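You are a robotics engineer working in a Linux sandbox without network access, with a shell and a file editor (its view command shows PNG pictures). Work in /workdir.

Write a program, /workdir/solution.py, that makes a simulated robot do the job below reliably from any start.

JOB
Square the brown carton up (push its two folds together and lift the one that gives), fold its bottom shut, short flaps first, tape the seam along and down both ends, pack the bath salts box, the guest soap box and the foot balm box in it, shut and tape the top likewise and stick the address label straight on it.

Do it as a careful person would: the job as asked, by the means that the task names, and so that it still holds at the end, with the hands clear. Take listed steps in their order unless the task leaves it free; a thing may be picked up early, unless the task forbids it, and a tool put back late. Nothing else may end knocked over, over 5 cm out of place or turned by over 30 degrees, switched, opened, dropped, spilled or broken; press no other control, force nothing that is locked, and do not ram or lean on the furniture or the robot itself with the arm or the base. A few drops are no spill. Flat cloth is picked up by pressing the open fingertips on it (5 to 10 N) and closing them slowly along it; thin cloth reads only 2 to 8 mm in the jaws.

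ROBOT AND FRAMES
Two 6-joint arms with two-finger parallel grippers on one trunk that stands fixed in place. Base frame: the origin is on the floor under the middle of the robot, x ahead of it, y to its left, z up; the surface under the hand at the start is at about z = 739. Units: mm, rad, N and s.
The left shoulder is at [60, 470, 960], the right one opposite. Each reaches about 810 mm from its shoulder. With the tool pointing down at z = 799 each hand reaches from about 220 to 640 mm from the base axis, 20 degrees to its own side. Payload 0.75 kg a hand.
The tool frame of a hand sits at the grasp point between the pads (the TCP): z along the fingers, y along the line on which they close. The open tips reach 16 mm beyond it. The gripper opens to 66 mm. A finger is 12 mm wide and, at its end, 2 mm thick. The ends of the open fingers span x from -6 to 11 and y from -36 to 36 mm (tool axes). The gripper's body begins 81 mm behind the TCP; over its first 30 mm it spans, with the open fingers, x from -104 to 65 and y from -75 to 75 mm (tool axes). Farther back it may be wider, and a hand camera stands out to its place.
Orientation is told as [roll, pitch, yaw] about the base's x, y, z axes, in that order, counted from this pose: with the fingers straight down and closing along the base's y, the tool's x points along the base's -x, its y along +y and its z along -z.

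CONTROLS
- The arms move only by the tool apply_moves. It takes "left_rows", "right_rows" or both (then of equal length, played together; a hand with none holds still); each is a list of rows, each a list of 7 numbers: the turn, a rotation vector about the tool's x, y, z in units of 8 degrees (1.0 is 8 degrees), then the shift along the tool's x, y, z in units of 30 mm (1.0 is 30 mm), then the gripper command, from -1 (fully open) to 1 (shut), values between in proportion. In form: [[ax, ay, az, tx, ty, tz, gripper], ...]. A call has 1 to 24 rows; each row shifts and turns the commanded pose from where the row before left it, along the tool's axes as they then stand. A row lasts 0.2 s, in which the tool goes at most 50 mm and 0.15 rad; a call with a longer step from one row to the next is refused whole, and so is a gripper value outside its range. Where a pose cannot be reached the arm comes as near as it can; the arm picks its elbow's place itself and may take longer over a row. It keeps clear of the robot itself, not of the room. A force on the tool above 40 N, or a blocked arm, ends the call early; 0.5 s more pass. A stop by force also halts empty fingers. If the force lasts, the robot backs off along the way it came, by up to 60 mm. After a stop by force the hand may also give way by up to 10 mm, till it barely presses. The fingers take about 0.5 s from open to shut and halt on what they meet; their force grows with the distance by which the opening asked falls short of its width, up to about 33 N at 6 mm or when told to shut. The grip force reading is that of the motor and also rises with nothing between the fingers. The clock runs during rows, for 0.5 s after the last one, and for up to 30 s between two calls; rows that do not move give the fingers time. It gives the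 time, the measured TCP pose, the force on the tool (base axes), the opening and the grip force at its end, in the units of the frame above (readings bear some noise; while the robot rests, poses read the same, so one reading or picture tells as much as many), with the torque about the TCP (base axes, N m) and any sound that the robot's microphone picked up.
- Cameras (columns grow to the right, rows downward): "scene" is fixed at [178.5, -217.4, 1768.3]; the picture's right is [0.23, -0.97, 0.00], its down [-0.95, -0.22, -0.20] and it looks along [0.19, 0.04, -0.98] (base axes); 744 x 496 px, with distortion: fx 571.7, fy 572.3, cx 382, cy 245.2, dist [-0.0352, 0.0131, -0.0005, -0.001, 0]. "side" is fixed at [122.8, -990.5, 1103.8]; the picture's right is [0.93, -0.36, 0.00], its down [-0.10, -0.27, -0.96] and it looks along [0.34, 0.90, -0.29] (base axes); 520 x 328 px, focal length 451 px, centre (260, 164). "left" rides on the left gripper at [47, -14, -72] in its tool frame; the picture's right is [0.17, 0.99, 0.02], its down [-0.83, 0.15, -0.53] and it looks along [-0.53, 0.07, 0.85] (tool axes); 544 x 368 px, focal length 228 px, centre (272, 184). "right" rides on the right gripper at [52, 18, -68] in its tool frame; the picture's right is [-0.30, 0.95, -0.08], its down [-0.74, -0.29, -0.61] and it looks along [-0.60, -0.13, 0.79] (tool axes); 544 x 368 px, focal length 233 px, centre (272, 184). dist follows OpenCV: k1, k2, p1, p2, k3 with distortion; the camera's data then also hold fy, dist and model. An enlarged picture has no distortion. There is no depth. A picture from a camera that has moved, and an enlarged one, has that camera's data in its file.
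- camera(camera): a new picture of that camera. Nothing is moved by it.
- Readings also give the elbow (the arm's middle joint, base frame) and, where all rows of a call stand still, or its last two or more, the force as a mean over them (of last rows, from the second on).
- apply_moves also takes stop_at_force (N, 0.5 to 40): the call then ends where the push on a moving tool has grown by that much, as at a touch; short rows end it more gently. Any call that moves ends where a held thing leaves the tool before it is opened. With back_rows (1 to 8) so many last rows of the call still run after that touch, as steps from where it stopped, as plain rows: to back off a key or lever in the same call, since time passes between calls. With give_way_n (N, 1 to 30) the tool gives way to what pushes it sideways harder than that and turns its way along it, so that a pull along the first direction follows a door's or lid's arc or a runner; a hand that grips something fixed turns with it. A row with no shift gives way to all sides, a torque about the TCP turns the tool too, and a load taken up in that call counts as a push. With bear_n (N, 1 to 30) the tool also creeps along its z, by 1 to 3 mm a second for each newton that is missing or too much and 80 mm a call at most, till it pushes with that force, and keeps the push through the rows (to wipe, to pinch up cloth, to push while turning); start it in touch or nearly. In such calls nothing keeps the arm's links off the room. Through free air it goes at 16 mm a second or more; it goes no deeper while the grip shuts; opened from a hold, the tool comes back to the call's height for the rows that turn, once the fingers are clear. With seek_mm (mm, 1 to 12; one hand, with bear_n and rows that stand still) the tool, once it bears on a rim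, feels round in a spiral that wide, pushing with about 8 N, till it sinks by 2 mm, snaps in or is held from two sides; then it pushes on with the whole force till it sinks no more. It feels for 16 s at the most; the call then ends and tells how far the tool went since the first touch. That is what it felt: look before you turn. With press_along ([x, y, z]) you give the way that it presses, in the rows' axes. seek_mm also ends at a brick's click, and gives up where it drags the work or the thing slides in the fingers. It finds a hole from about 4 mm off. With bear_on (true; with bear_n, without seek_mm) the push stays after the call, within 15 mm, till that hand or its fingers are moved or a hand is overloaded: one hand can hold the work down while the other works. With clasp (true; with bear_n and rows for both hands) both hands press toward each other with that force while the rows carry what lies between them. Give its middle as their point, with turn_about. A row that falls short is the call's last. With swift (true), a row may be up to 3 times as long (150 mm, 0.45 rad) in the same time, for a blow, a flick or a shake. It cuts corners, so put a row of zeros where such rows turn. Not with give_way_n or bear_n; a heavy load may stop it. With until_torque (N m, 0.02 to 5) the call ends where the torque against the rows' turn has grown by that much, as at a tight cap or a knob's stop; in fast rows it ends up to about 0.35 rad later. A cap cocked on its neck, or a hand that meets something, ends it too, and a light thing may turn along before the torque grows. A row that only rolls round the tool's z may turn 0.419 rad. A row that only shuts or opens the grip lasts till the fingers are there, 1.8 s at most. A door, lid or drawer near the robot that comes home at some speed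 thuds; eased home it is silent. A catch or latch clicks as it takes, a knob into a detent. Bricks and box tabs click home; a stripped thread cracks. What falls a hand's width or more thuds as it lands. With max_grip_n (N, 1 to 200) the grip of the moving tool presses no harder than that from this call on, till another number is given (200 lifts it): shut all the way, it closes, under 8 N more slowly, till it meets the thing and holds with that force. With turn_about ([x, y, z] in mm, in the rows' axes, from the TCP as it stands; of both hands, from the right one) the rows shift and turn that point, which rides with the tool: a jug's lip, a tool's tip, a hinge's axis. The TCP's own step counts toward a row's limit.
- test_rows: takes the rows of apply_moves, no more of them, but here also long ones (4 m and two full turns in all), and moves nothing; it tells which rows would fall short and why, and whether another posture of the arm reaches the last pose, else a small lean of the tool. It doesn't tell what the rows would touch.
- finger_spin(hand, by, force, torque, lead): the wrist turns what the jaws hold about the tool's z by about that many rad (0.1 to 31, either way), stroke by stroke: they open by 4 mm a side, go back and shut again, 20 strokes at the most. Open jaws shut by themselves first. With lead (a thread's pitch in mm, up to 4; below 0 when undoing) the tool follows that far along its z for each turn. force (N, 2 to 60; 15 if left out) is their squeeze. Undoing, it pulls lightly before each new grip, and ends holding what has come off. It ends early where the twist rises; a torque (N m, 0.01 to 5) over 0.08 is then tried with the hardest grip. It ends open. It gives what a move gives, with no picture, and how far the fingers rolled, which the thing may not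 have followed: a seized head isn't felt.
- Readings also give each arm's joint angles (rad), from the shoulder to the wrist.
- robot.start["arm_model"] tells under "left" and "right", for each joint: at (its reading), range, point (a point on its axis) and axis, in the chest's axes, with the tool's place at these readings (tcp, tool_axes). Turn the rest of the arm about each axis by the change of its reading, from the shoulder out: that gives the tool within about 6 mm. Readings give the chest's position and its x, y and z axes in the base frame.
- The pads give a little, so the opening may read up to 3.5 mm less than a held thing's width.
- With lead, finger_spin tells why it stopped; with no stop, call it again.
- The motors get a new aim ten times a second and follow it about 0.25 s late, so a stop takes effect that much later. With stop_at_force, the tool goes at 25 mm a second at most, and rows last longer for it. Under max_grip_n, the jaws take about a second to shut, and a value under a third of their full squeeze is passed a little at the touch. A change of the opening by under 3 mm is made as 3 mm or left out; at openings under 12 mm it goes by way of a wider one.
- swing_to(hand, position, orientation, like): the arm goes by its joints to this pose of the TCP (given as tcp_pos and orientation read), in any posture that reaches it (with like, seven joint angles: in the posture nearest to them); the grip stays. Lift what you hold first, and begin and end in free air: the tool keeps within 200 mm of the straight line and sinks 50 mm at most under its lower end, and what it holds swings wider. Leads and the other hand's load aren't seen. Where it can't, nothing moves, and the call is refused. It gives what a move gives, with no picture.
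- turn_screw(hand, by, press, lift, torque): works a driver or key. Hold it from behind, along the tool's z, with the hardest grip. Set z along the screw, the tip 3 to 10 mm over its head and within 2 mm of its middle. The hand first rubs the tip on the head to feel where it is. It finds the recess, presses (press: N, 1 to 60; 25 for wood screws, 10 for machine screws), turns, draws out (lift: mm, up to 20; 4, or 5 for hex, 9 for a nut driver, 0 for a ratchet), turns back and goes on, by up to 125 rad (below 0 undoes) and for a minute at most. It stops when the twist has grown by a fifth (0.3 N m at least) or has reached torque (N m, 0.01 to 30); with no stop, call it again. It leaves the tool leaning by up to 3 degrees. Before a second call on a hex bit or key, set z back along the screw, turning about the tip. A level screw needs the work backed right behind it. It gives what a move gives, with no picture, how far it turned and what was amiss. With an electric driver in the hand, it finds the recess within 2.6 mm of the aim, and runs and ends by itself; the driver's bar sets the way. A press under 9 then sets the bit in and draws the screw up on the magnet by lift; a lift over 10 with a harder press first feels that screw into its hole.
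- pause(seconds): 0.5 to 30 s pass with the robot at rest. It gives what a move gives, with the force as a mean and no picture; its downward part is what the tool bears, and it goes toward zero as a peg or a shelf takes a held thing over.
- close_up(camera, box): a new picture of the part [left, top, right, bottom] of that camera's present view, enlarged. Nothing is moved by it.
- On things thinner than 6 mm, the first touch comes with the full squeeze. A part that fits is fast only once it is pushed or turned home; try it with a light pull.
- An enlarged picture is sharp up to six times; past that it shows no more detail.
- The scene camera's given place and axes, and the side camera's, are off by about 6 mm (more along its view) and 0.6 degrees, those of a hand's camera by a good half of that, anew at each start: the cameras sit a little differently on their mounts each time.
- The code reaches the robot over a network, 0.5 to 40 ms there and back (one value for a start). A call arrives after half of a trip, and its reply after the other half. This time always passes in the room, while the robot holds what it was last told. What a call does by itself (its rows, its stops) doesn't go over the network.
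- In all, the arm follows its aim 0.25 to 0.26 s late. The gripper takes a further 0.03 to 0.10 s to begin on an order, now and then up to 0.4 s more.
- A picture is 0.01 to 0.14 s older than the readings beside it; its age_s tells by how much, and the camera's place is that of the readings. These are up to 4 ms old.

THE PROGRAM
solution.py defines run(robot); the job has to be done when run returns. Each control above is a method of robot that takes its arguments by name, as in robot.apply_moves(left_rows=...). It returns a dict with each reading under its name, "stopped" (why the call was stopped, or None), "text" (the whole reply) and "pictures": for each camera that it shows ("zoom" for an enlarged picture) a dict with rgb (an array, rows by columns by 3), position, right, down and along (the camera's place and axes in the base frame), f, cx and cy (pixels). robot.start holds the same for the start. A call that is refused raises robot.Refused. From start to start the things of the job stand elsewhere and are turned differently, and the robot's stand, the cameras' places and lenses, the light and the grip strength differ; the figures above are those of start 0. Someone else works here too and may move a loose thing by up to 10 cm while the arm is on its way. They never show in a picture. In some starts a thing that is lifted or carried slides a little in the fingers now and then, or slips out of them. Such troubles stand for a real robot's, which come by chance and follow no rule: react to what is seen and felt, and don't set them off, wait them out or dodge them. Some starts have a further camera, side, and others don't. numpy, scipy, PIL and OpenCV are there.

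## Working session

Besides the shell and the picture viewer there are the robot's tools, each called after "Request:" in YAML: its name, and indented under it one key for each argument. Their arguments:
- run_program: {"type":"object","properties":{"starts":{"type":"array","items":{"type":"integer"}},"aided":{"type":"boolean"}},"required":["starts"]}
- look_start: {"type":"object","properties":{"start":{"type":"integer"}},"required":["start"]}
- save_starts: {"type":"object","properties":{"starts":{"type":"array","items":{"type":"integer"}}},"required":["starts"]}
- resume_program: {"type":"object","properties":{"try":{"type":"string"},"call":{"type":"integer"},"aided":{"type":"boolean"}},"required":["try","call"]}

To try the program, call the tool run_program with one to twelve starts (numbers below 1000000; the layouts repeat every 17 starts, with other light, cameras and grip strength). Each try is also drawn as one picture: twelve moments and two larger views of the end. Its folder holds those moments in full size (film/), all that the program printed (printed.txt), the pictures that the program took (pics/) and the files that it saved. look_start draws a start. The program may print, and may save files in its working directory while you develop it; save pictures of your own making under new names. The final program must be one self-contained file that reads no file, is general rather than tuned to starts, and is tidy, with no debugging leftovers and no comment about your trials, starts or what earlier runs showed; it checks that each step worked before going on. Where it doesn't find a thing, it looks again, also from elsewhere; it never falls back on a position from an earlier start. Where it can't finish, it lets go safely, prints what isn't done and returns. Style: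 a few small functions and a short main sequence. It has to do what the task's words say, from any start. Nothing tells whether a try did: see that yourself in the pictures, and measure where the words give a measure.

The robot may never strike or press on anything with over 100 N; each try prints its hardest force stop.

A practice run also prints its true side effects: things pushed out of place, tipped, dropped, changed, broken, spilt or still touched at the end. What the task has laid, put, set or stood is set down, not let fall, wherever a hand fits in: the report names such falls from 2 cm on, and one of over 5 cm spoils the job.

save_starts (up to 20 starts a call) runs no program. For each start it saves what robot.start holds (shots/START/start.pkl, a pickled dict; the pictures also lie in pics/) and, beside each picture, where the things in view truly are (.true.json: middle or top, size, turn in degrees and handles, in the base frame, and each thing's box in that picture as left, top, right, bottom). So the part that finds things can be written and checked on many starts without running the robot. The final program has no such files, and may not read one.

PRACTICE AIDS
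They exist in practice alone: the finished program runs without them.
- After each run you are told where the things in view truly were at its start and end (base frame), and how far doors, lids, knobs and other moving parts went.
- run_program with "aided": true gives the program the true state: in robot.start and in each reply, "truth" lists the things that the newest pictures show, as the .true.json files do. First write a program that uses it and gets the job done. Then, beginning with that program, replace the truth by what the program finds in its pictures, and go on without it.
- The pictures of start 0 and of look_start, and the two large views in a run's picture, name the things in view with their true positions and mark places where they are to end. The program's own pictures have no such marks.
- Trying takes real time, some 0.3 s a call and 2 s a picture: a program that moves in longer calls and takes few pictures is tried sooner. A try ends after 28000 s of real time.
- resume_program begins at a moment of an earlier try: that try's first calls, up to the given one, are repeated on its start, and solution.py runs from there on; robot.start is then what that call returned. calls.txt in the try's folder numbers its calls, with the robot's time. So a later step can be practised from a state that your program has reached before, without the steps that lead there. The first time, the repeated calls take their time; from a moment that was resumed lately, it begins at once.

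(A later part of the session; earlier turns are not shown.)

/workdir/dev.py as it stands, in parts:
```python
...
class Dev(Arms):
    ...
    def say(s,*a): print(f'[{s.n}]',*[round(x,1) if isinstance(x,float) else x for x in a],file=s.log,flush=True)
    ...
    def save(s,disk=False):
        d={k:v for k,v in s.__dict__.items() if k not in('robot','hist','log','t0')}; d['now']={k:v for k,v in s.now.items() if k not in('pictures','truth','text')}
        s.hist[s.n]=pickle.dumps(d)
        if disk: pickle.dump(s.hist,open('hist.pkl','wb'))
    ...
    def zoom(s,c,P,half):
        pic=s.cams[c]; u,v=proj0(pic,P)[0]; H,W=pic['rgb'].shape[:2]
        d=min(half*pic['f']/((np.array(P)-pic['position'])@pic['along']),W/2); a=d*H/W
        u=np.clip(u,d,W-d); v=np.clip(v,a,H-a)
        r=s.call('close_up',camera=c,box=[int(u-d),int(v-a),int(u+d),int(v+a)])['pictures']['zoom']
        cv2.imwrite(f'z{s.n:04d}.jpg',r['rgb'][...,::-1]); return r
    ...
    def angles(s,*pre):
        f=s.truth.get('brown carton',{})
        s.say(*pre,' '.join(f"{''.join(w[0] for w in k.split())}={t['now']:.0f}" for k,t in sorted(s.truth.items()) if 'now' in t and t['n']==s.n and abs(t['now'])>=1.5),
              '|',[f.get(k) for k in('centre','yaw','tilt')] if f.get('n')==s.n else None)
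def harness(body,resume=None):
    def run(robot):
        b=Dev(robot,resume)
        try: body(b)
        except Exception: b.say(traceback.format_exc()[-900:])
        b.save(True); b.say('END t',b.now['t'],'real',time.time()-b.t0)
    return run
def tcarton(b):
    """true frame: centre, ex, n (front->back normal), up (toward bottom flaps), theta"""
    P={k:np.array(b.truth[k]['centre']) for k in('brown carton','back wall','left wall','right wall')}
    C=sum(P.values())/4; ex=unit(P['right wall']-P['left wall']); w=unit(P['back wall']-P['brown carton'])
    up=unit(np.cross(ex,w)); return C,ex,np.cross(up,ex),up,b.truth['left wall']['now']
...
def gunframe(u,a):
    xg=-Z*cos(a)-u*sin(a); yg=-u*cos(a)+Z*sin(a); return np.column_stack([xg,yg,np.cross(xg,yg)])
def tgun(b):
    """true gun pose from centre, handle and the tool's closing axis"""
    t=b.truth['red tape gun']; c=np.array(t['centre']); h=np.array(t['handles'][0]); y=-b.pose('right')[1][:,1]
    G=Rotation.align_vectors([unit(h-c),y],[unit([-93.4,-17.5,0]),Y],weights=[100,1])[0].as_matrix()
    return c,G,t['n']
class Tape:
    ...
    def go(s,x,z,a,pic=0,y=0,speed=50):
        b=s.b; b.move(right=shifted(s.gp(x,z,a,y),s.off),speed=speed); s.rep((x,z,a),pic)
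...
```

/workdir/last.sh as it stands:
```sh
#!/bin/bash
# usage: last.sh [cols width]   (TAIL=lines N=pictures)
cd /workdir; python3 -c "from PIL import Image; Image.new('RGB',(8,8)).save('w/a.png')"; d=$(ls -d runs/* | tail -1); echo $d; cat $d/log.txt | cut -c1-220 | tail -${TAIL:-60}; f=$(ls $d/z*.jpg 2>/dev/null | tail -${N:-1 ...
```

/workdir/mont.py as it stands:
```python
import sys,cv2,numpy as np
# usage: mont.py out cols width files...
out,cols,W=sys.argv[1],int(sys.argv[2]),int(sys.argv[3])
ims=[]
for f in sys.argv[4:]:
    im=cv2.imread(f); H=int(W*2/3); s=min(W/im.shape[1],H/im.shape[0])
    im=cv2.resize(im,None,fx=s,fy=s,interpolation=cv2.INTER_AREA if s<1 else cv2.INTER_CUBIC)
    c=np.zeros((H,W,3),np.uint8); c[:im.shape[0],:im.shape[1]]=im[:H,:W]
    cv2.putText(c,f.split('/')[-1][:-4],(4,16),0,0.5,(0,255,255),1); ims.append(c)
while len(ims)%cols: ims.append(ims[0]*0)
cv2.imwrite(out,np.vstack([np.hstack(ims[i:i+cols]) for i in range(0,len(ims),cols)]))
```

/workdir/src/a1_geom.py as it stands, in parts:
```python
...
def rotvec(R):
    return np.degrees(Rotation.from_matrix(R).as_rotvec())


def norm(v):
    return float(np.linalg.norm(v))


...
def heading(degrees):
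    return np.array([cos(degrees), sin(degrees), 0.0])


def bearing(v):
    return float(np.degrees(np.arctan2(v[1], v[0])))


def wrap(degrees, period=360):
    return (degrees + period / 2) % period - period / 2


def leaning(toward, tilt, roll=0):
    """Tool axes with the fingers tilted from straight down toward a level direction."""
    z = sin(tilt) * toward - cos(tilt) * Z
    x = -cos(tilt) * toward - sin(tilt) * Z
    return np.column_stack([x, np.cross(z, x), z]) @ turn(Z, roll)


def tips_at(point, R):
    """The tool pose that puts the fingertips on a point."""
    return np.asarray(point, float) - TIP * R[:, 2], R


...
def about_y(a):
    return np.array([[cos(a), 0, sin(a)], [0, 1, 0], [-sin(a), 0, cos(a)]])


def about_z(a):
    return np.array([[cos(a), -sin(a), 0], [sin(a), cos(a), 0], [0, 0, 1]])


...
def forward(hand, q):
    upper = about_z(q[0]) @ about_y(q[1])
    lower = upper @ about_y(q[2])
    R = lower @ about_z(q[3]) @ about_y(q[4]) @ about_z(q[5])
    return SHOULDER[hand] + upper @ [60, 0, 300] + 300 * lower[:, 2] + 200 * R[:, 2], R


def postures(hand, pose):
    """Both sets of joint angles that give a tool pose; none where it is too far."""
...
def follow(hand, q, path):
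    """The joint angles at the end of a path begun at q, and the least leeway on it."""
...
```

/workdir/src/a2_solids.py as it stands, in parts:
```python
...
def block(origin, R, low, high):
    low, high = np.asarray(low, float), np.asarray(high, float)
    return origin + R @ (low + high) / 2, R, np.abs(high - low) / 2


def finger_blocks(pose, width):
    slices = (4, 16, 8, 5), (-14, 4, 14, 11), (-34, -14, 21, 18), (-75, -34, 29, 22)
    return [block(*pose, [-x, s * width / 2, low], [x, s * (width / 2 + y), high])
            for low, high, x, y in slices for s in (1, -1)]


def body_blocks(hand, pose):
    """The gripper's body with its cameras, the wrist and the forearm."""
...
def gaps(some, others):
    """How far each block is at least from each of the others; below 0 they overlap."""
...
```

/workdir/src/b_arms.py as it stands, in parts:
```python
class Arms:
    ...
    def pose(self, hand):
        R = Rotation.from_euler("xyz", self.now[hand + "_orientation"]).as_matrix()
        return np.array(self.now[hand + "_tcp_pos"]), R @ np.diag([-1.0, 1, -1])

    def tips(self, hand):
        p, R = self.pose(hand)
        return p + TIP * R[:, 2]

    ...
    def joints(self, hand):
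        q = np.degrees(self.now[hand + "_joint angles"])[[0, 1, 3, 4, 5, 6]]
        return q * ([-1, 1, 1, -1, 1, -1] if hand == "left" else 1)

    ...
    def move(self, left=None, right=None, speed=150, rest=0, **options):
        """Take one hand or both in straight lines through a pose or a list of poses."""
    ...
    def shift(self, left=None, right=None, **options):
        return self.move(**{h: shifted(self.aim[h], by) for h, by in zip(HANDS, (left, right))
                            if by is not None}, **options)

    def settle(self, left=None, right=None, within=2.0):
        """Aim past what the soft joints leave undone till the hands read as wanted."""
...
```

View /workdir/w/a.png

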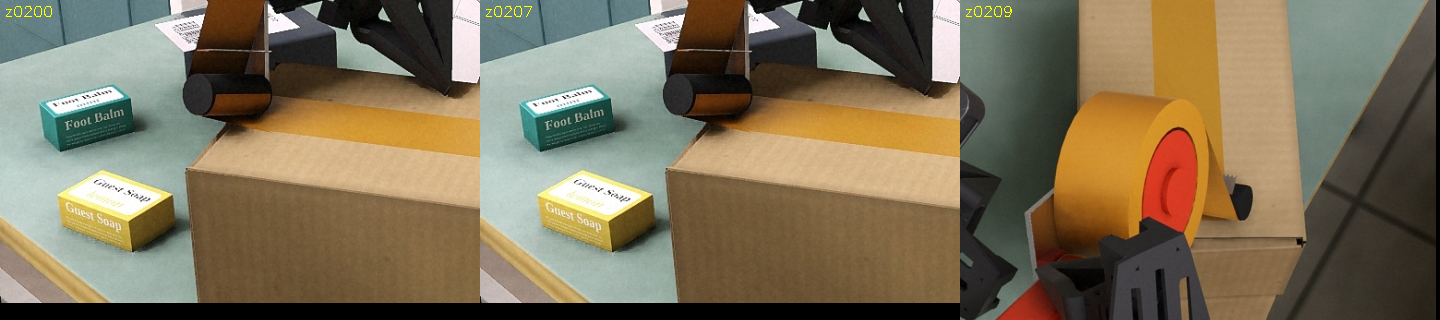

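```bash
cd /workdir
cat > w/t.py <<'E'
import sys; sys.path.insert(0,'/workdir')
from dev import *
H=pickle.load(open('/workdir/runs/053_start8/hist.pkl','rb'))
def arm(h,p,w): 
    q=postures(h,p)[0]; return body_blocks(h,p)+[block(SHOULDER[h],about_z(q[0])@about_y(q[1]),[-30,-50,0],[90,50,330])]+finger_blocks(p,w)
def gun(P,G): return [block(P,G,[-158,6,-29],[-50,114,29]),block(P,G,[-293,26,-15],[-160,48,15]),block(P,G,[-190,-8,-29],[12,75,-25]),block(P,G,[-14,-12,-29],[12,26,25])]
for k in (190,199):
    b=Dev.__new__(Dev); b.__dict__.update(pickle.loads(H[k])); t=Tape(b); L,R=b.pose('left'),b.pose('right')
    print(b.joints('right'),norm(R[0]-200*R[1][:,2]-SHOULDER['right']),b.joints('left'))
    print(gaps(arm('right',R,22)[:6]+gun(R[0]+R[1]@t.rol,R[1]@t.RG.T),arm('left',L,0)[:6]).round())
E
python3 w/t.py
```

```text
[ 58.2  13.3  69.3 -18.4  63.4  17.8] 529.6951129063026 [-46.2  51.1  44.8 -41.   51.3  57.6]
[[146.  99. 206. 135. 130. 231.]
 [164. 117. 224. 147. 158. 281.]
 [135.  92. 195. 138. 139. 262.]
 [194. 147. 254. 178. 186. 291.]
 [229. 162. 277. 227. 208. 270.]
 [405. 384. 457. 445. 485. 540.]
 [-31. -17.  24.  20.  68. 258.]
 [ 66.  31.  97.  54.  83. 278.]
 [-31.  -2.  19.  20.  67. 244.]
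 [ 23.  51.  27.  69.  92. 287.]]
[ 80.5  55.9  16.9 -58.8  89.5   9. ] 605.0834583917203 [-45.4  51.5  47.4 -45.4  46.   63.1]Traceback (most recent call last):
  File "/workdir/w/t.py", line 10, in <module>
    print(gaps(arm('right',R,22)[:6]+gun(R[0]+R[1]@t.rol,R[1]@t.RG.T),arm('left',L,0)[:6]).round())
               ~~~^^^^^^^^^^^^^^
  File "/workdir/w/t.py", line 5, in arm
    q=postures(h,p)[0]; return body_blocks(h,p)+[block(SHOULDER[h],about_z(q[0])@about_y(q[1]),[-30,-50,0],[90,50,330])]+finger_blocks(p,w)
      ~~~~~~~~~~~~~^^^
IndexError: list index out of range
```

```bash
cd /workdir && cat > w/t.py <<'E'
import sys; sys.path.insert(0,'/workdir')
from dev import *
import itertools
H=pickle.load(open('/workdir/runs/053_start8/hist.pkl','rb'))
def arm(h,p,q=None): 
    q=postures(h,p)[0] if q is None else q
    return body_blocks(h,p)[:4]+[block(p[0]-200*p[1][:,2],about_z(q[0])@about_y(q[1]+q[2]),[-30,-30,-300],[30,30,20]),block(SHOULDER[h],about_z(q[0])@about_y(q[1]),[-30,-50,0],[90,50,330])]
def gun(P,G): return [block(P,G,[-158,6,-29],[-50,114,29]),block(P,G,[-293,26,-15],[-160,48,15]),block(P,G,[-190,-8,-29],[12,75,-25]),block(P,G,[-14,-12,-29],[12,26,25])]
b=Dev.__new__(Dev); b.__dict__.update(pickle.loads(H[199])); t=Tape(b); L,R=b.pose('left'),b.pose('right')
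print(gaps(arm('right',R,b.joints('right'))+gun(R[0]+R[1]@t.rol,R[1]@t.RG.T),arm('left',L,b.joints('left'))).min(1).round())
d=lambda h,p:norm(p[0]-200*p[1][:,2]-SHOULDER[h])
for beta in (20,30,40,51):
  RG=leaning(X,beta,180); rol=RG.T@[185,-37,0]
  for xy in ([400,-120],[400,-180],[400,-240],[460,-120],[460,-180],[460,-240]):
    out=[]
    for az in (-50,-42,-34,-26,-18,-10):
      worst=[]
      for z in (865,795):
        C=np.array(xy+[z],float); ex=heading(az); n=np.cross(Z,ex); u=-ex; F=np.array([ex,n,Z])
        def gp(x,z,a):
            R=gunframe(u,a)@RG; return C+F.T@[x,0,z]-R@rol,R
        path=[gp(140,15,-32),gp(122,66,-32),gp(90,65,10),gp(-110,65,10),gp(-135,70,45),gp(-135,45,53),gp(-130,5,53)]
        far=max(d('right',p) for p in path)
        if far>590: break
        lee=max(follow('right',q,path[1:])[1] for q in postures('right',path[0]))
        S=sum([gun(p[0]+p[1]@rol,p[1]@RG.T) for p in path[4:]],[]); best=-99
        for x,y,hd,ti in itertools.product((-20,10,40),(20,45),(-60,-75,-90,-105),(50,70)):
            P=tips_at(C+F.T@[x,y,54],leaning(heading(hd),ti))
            if d('left',P)<588: best=max(best,gaps(S,arm('left',P)).min())
        worst.append((far,lee,best))
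      else: w=np.array(worst); out.append(f"{az}:{w[:,0].max():.0f}/{w[:,1].min():.0f}/{w[:,2].min():.0f}")
    print(beta,xy,' '.join(out))
E
python3 w/t.py
```

```text
[ 65.  26.  96.  74. 117. 236. -19.  37. -24.  -7.]
20 [400, -120] -50:489/-8/36 -42:460/-7/51 -34:503/-8/65 -26:547/-8/77 -18:589/-9/90
20 [400, -180] -50:431/-7/36 -42:461/-7/51 -34:503/-7/65 -26:545/-7/77 -18:584/-8/88
20 [400, -240] -50:430/-6/-19 -42:470/-6/23 -34:511/-6/38 -26:550/-6/52 -18:586/-5/66
20 [460, -120] -50:492/-7/11 -42:516/-7/51 -34:561/-7/65
20 [460, -180] -50:474/-8/8 -42:517/-8/23 -34:562/-9/38
20 [460, -240] -50:484/-7/-44 -42:527/-7/-31 -34:569/-9/10
30 [400, -120] -50:522/-5/36 -42:490/-5/51 -34:533/-5/65 -26:575/-6/77
30 [400, -180] -50:465/-6/36 -42:492/-6/51 -34:532/-6/65 -26:572/-7/77
30 [400, -240] -50:461/-5/-19 -42:501/-5/23 -34:538/-4/38 -26:576/-6/52
30 [460, -120] -50:524/-4/11 -42:546/-4/51 -34:589/-4/65
30 [460, -180] -50:505/-5/8 -42:547/-5/23 -34:589/-6/38
30 [460, -240] -50:515/-6/-44 -42:555/-6/-31
40 [400, -120] -50:556/10/36 -42:523/11/51 -34:565/10/65
40 [400, -180] -50:499/10/36 -42:524/10/51 -34:563/10/65
40 [400, -240] -50:493/10/-19 -42:531/10/23 -34:568/11/38
40 [460, -120] -50:558/12/11 -42:578/12/51
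40 [460, -180] -50:537/11/8 -42:579/10/23
40 [460, -240] -50:546/10/-44 -42:586/10/-31
51 [400, -120] -42:559/27/51
51 [400, -180] -50:536/26/36 -42:559/26/51
51 [400, -240] -50:528/26/-19 -42:565/26/23
51 [460, -120] 
51 [460, -180] -50:573/28/8
51 [460, -240] -50:581/26/-44
```

```bash
cd /workdir
cat > solution.py <<'E'
import sys
sys.path.insert(0,'/workdir')
from dev import *
def frame(b):
    C,ex,n,up,th=tcarton(b); ex=heading(bearing(ex)); n=np.cross(Z,ex); F=np.array([ex,n,Z]); b.v.update(C=C,F=F); return C,ex,n,F,Tape(b)
def body(b):
    C,ex,n,F,t=frame(b)
    RL=leaning(heading(-80),55,0); P=C+F.T@[-8,95,0]
    t.go(-98,85,10)
    b.move(left=[tips_at(P+70*Z+40*n-50*ex,RL),tips_at(P,RL)]); b.settle(left=tips_at(P,RL)); b.shift(-80*n,-55*n,speed=60); b.angles('pushed')
    if b.now['t']!=b.robot.start['t']: C,ex,n,F,t=frame(b)
    else: C=t.C=C-55*n
    b.shift(left=35*n+75*Z)
    c,G,k=tgun(b); p,R=b.pose('right'); b.say(R.T@(c+G@[139,-55,0]-p),rotvec(G.T@R@leaning(X,0,180).T))
    RL=leaning(heading(-75),55,0); P=C+F.T@[25,40,54]
    for x,z,a in((-95,85,10),(-95,48,10),(-116,50,10),(-135,62,30)): t.fgo(x,z,a,speed=60)
    b.move(left=tips_at(P+25*Z,RL)); b.settle(left=tips_at(P+15*Z,RL)); b.shift(left=-40*Z,speed=60); b.say(F@(b.tips('left')-C),b.now['left_force'])
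    for x,z,a in((-150,58,52),(-150,38,52),(-125,38,52),(-114,38,52),(-114,20,52),(-114,0,52)): t.fgo(x,z,a,speed=60)
    b.zoom('side',C-110*ex+20*Z,150)
    for x,z,a in((-150,0,50),(-160,0,30),(-175,0,10),(-195,0,0),(-225,0,0),(-250,30,0)): t.fgo(x,z,a,speed=80)
    b.zoom('side',C-110*ex+20*Z,150); b.zoom('scene',C-50*ex+50*Z,170)
run=harness(body,('053_start8',185))
E
python3 dry.py
```

```text
dry ok
```

Request:
resume_program:
  try: "053_start8"
  call: 185
  aided: true

```text
start 8: the program ran to its end; ended at 290 s after 30 calls; force stops 0; side effects: gift carton back bottom is still touched; gift gun is still touched; picture: runs/054_start8/film.png
truly, at the start (base frame, mm): brown carton middle [495.0, -66.0, 741.0], turned -76.0 degrees; bath salts box middle [458.0, 141.0, 758.0], turned -160.0 degrees; brown carton inside top [451.0, -77.0, 818.0], turned -76.0 degrees; guest soap box middle [328.0, 153.0, 754.0], turned -63.0 degrees; foot balm box middle [361.0, 325.0, 756.0], turned 5.0 degrees; address label middle [503.0, 329.0, 814.0], turned -91.0 degrees; brown carton front bottom flap middle [408.0, -88.0, 741.0], turned to 0.0 degrees (shut 90.0, open 0.0); brown carton left bottom flap middle [404.0, -53.0, 747.0], turned to 0.0 degrees (shut 90.0, open 0.0); brown carton back bottom flap middle [445.0, -233.0, 750.0], turned to 0.0 degrees (shut 90.0, open 0.0); brown carton left wall middle [486.0, -32.0, 747.0], turned to 2.0 degrees (shut 90.0, open 0.0); label feeder middle [529.0, 328.0, 777.0], turned -91.0 degrees; brown carton back wall middle [531.0, -212.0, 750.0], turned to 178.0 degrees (shut 90.0, open 0.0); brown carton right bottom flap middle [457.0, -266.0, 744.0], turned to -0.0 degrees (shut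 90.0, open 0.0); brown carton right wall middle [540.0, -246.0, 744.0], turned to 2.0 degrees (shut 90.0, open 0.0); brown carton left top flap middle [569.0, -11.0, 747.0], turned to 0.0 degrees (shut 90.0, open 0.0); brown carton front top flap middle [581.0, -45.0, 741.0], turned to 0.0 degrees (shut 90.0, open 0.0)
truly, at the end (base frame, mm): brown carton middle [379.0, -267.0, 865.0], turned -30.0 degrees; bath salts box middle [458.0, 141.0, 758.0], turned -160.0 degrees; brown carton inside top [418.0, -201.0, 910.0], turned -30.0 degrees; guest soap box middle [328.0, 153.0, 754.0], turned -63.0 degrees; foot balm box middle [361.0, 325.0, 756.0], turned 5.0 degrees; address label middle [503.0, 329.0, 814.0], turned -91.0 degrees; brown carton back bottom flap middle [432.0, -165.0, 916.0], turned to 90.4 degrees (shut 90.0, open 0.0); brown carton back wall middle [452.0, -132.0, 866.0], turned to 87.8 degrees (shut 90.0, open 0.0); red tape gun middle [265.0, -59.0, 1042.0], turned -115.0 degrees; brown carton front bottom flap middle [398.0, -234.0, 916.0], turned to 90.3 degrees (shut 90.0, open 0.0); brown carton left bottom flap middle [352.0, -161.0, 910.0], turned to 93.3 degrees (shut 90.0, open 0.0); brown carton right bottom flap middle [478.0, -238.0, 912.0], turned to 90.7 degrees (shut 90.0, open 0.0); brown carton left wall middle [319.0, -143.0, 865.0], turned to 92.2 degrees (shut 90.0, open 0.0); brown carton right wall middle [512.0, -256.0, 865.0], turned to 92.2 degrees (shut 90.0, open 0.0); brown carton back top flap middle [452.0, -131.0, 777.0], turned to 0.3 degrees (shut 90.0, open 0.0); brown carton right top flap middle [511.0, -255.0, 780.0], turned to 1.2 degrees (shut 90.0, open 0.0)
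truly, parts that move: brown carton front bottom flap turns from 90 (shut) to 0 (open) degrees: 0 at the start, 0 to 90.3 on the way, 90.3 at the end; brown carton left bottom flap turns from 90 (shut) to 0 (open) degrees: 0 at the start, 0 to 93.3 on the way, 93.3 at the end; brown carton back bottom flap turns from 90 (shut) to 0 (open) degrees: 0 at the start, 0 to 90.4 on the way, 90.4 at the end; brown carton left wall turns from 90 (shut) to 0 (open) degrees: 2 at the start, 2 to 92.2 on the way, 92.2 at the end; brown carton back wall turns from 90 (shut) to 0 (open) degrees: 178 at the start, 87.8 to 178 on the way, 87.8 at the end; brown carton right bottom flap turns from 90 (shut) to 0 (open) degrees: -0 at the start, -0 to 90.7 on the way, 90.7 at the end; brown carton right wall turns from 90 (shut) to 0 (open) degrees: 2 at the start, 2 to 92.2 on the way, 92.2 at the end; brown carton left top flap turns from 90 (shut) to 0 (open) degrees: 0 at the start, 0 to 0 on the way, 0 at the end
```

```bash
cd /workdir && ./last.sh 3 480 | sed 's/read \[[^]]*\] //; s/ w 2.*//'
```

```text
runs/054_start8
[186] (-98, 85, 10) true [-90.7  -4.7  96.6] F [ 2.8 -9.2 -9.5] M [2.3 1.1 0.1]
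[189] pushed bbf=90 bw=88 fbf=90 lbf=93 lw=92 rbf=91 rw=92 | [[360.0, -255.0, 865.0], -32.0, 90]
[190] [152.4  21.4 125.2] [ -1.1 -42.5  -2.8]
[191] (-95, 85, 10) true [-85.4 -18.2  92.6] F [ 0.2  7.1 -1.4] M [1.9 1.1 0. ]
[192] (-95, 48, 10) true [-84.7  -9.   67.2] F [ 0.  -0.2  0.4] M [-1.5  0.8  0.2]
[193] (-116, 50, 10) true [-106.    -6.9   64.7] F [-0.3 -6.4 -3.9] M [0.2 2.4 0.5]
[194] (-135, 62, 30) true [-117.6   -2.1   68.4] F [ 2.5 -6.2 -7.2] M [1.5 3.3 1.3]
[200] [28.  37.3 57. ] [4.7, -6.3, 11.3]
[201] (-150, 58, 52) true [-125.4    1.3   70.6] F [ 4.8 -5.1 -5.7] M [0.3 4.8 1.2]
[202] (-150, 38, 52) true [-127.7    1.7   55.6] F [-0.5  0.2 -1.4] M [-0.1  3.1 -1.5]
[203] STOP ['heard: rip']
[203] (-125, 38, 52) true [-126.6    2.9   55. ] F [-12.5   5.3   4.5] M [-1.8  3.4 -3.3]
[204] (-114, 38, 52) true [-108.1   -3.5   55.8] F [-9.3  5.5  3.1] M [-1.8  1.3 -3. ]
[205] (-114, 20, 52) true [-112.   -30.9   41.2] F [-3.2  0.8 -1.1] M [ 1.   4.4 -3. ]
[206] STOP ['heard: snap']
[206] (-114, 0, 52) true [-114.8  -30.3   25.3] F [-0.1 -6.6 -1.6] M [-1.3  3.7 -4. ]
[208] (-150, 0, 50) true [-135.9    4.6   21.6] F [ 4.3 -5.9 -5.3] M [2.6 3.  1.5]
[209] (-160, 0, 30) true [-153.     9.4   16.3] F [-6.7  8.3 -0.6] M [ 0.7  0.4 -1. ]
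[210] (-175, 0, 10) true [-181.8   11.7   29.8] F [-9.1  7.5  8.2] M [-0.1 -1.2  0. ]
[211] (-195, 0, 0) true [-203.1    4.5   25.1] F [-7.5  6.9  7.5] M [ 0.2 -0.2  0.7]
[212] (-225, 0, 0) true [-213.6    0.5   17.7] F [-1.5  2.6 -1.7] M [2.7 2.2 0.5]
[213] (-250, 30, 0) true [-232.5   -7.    42.9] F [ 1.1 -5.6 -7.7] M [2.4 1.6 0.5]
[215] END t 289.8 real 52.0
```

View /workdir/w/a.png

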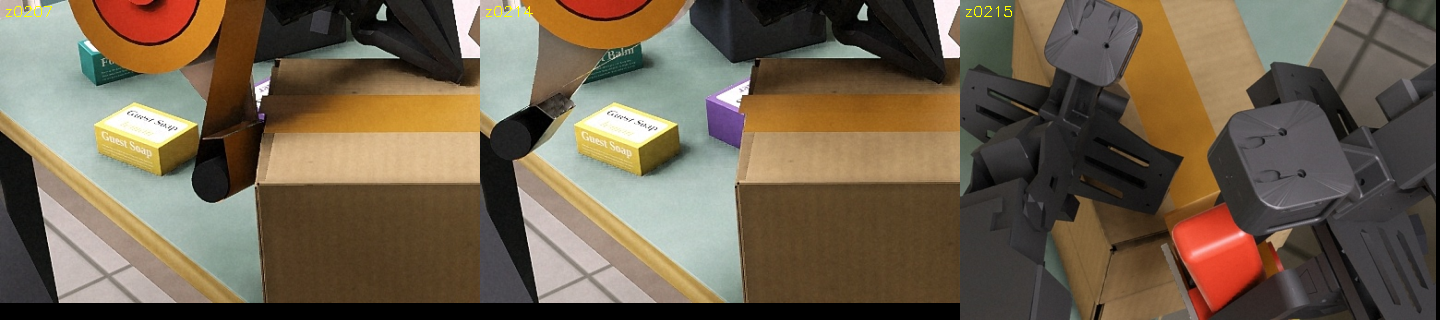

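```bash
cd /workdir
cat > w/fit.py <<'E'
import sys; sys.path.insert(0,'/workdir')
from dev import *
import matplotlib; matplotlib.use('Agg')
E
python3 -c "import matplotlib" 2>&1 | tail -1; cat > w/fit.py <<'E'
import sys; sys.path.insert(0,'/workdir')
from dev import *
def jac(h,q):
    p,R=forward(h,q); return np.column_stack([np.r_[(f[0]-p)/1000,np.radians(rotvec(f[1]@R.T))]/np.radians(.01) for e in .01*np.eye(6) for f in [forward(h,q+e)]])
D=[];seen=set()
for f in sorted(glob.glob('/workdir/runs/0*/hist.pkl')):
    if int(f.split('/')[-2][:3])<18: continue
    H=pickle.load(open(f,'rb')); prev=None
    for k in sorted(H):
        b=Dev.__new__(Dev); b.__dict__.update(pickle.loads(H[k])); key=(b.now['t'],tuple(b.now['left_tcp_pos']),tuple(b.now['right_tcp_pos']))
        if key not in seen and prev:
            seen.add(key)
            for h in HANDS:
                q=b.joints(h); o=postures(h,b.aim[h])
                if not o: continue
                qa=min((q+wrap(x-q) for x in o),key=lambda x:norm(x-q)); qm=min((q+wrap(x-q) for x in postures(h,b.pose(h)) or [q]),key=lambda x:norm(x-q))
                D.append(np.r_[int(f.split('start')[1].split('/')[0]),h=='right',q,qa-qm,jac(h,q).T@np.r_[b.now[h+'_force'],b.now[h+'_moment']],q-prev.joints(h),qm-q])
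        prev=b
D=np.array(D); np.save('/workdir/w/D.npy',D); print(D.shape,np.unique(D[:,0]),'fk err',np.median(np.abs(D[:,26:32]),0)*10)
im=np.full((520,1200,3),255,np.uint8)
for j in range(6):
    e,t=D[:,8+j],D[:,14+j]; ok=np.abs(e)<12
    r=optimize.least_squares(lambda x:x[0]*e[ok]+x[1]-t[ok],[0,0],loss='soft_l1',f_scale=.05); print(j,'Nm/deg %.3f off %.3f mad %.3f'%(*r.x,np.median(np.abs(r.fun))))
    ox,oy=200+400*(j%3),130+260*(j//3); cv2.line(im,(ox-190,oy),(ox+190,oy),(0,0,0)); 
    for v in range(-3,4): cv2.line(im,(ox-5,oy-v*40),(ox+5,oy-v*40),(0,0,0))
    for d in D:
        if abs(d[8+j])<3.2: cv2.circle(im,(int(ox+35*np.arcsinh(d[20+j]*2).clip(-5.4,5.4)),int(oy-40*d[8+j])),1,((255,0,0),(0,0,255))[int(d[1])] if d[0]==8 else (0,160,0),-1)
cv2.imwrite('/workdir/w/a.png',im)
E
python3 w/fit.py
```

```text
ModuleNotFoundError: No module named 'matplotlib'Traceback (most recent call last):
  File "/workdir/w/fit.py", line 10, in <module>
    b=Dev.__new__(Dev); b.__dict__.update(pickle.loads(H[k])); key=(b.now['t'],tuple(b.now['left_tcp_pos']),tuple(b.now['right_tcp_pos']))
                        ~~~~~~~~~~~~~~~~~^^^^^^^^^^^^^^^^^^^^
ValueError: dictionary update sequence element #2 has length 22; 2 is required
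```

View /workdir/w/a.png

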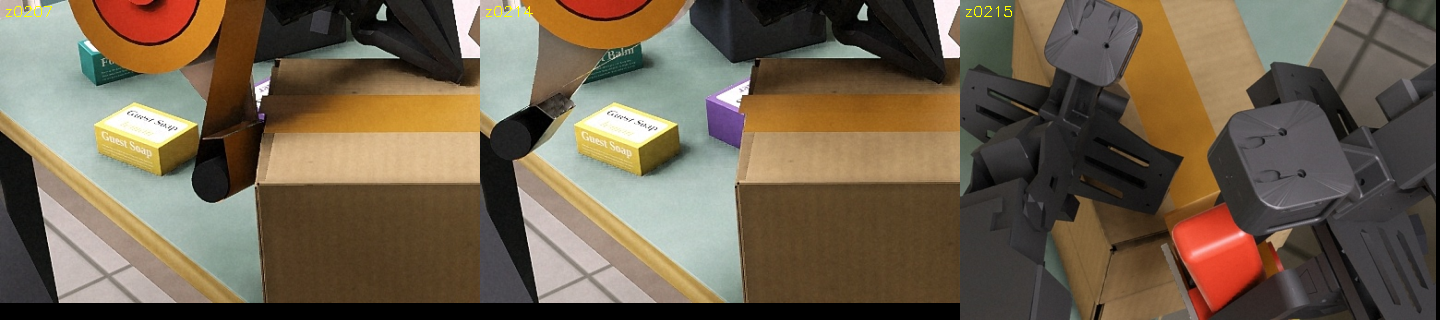

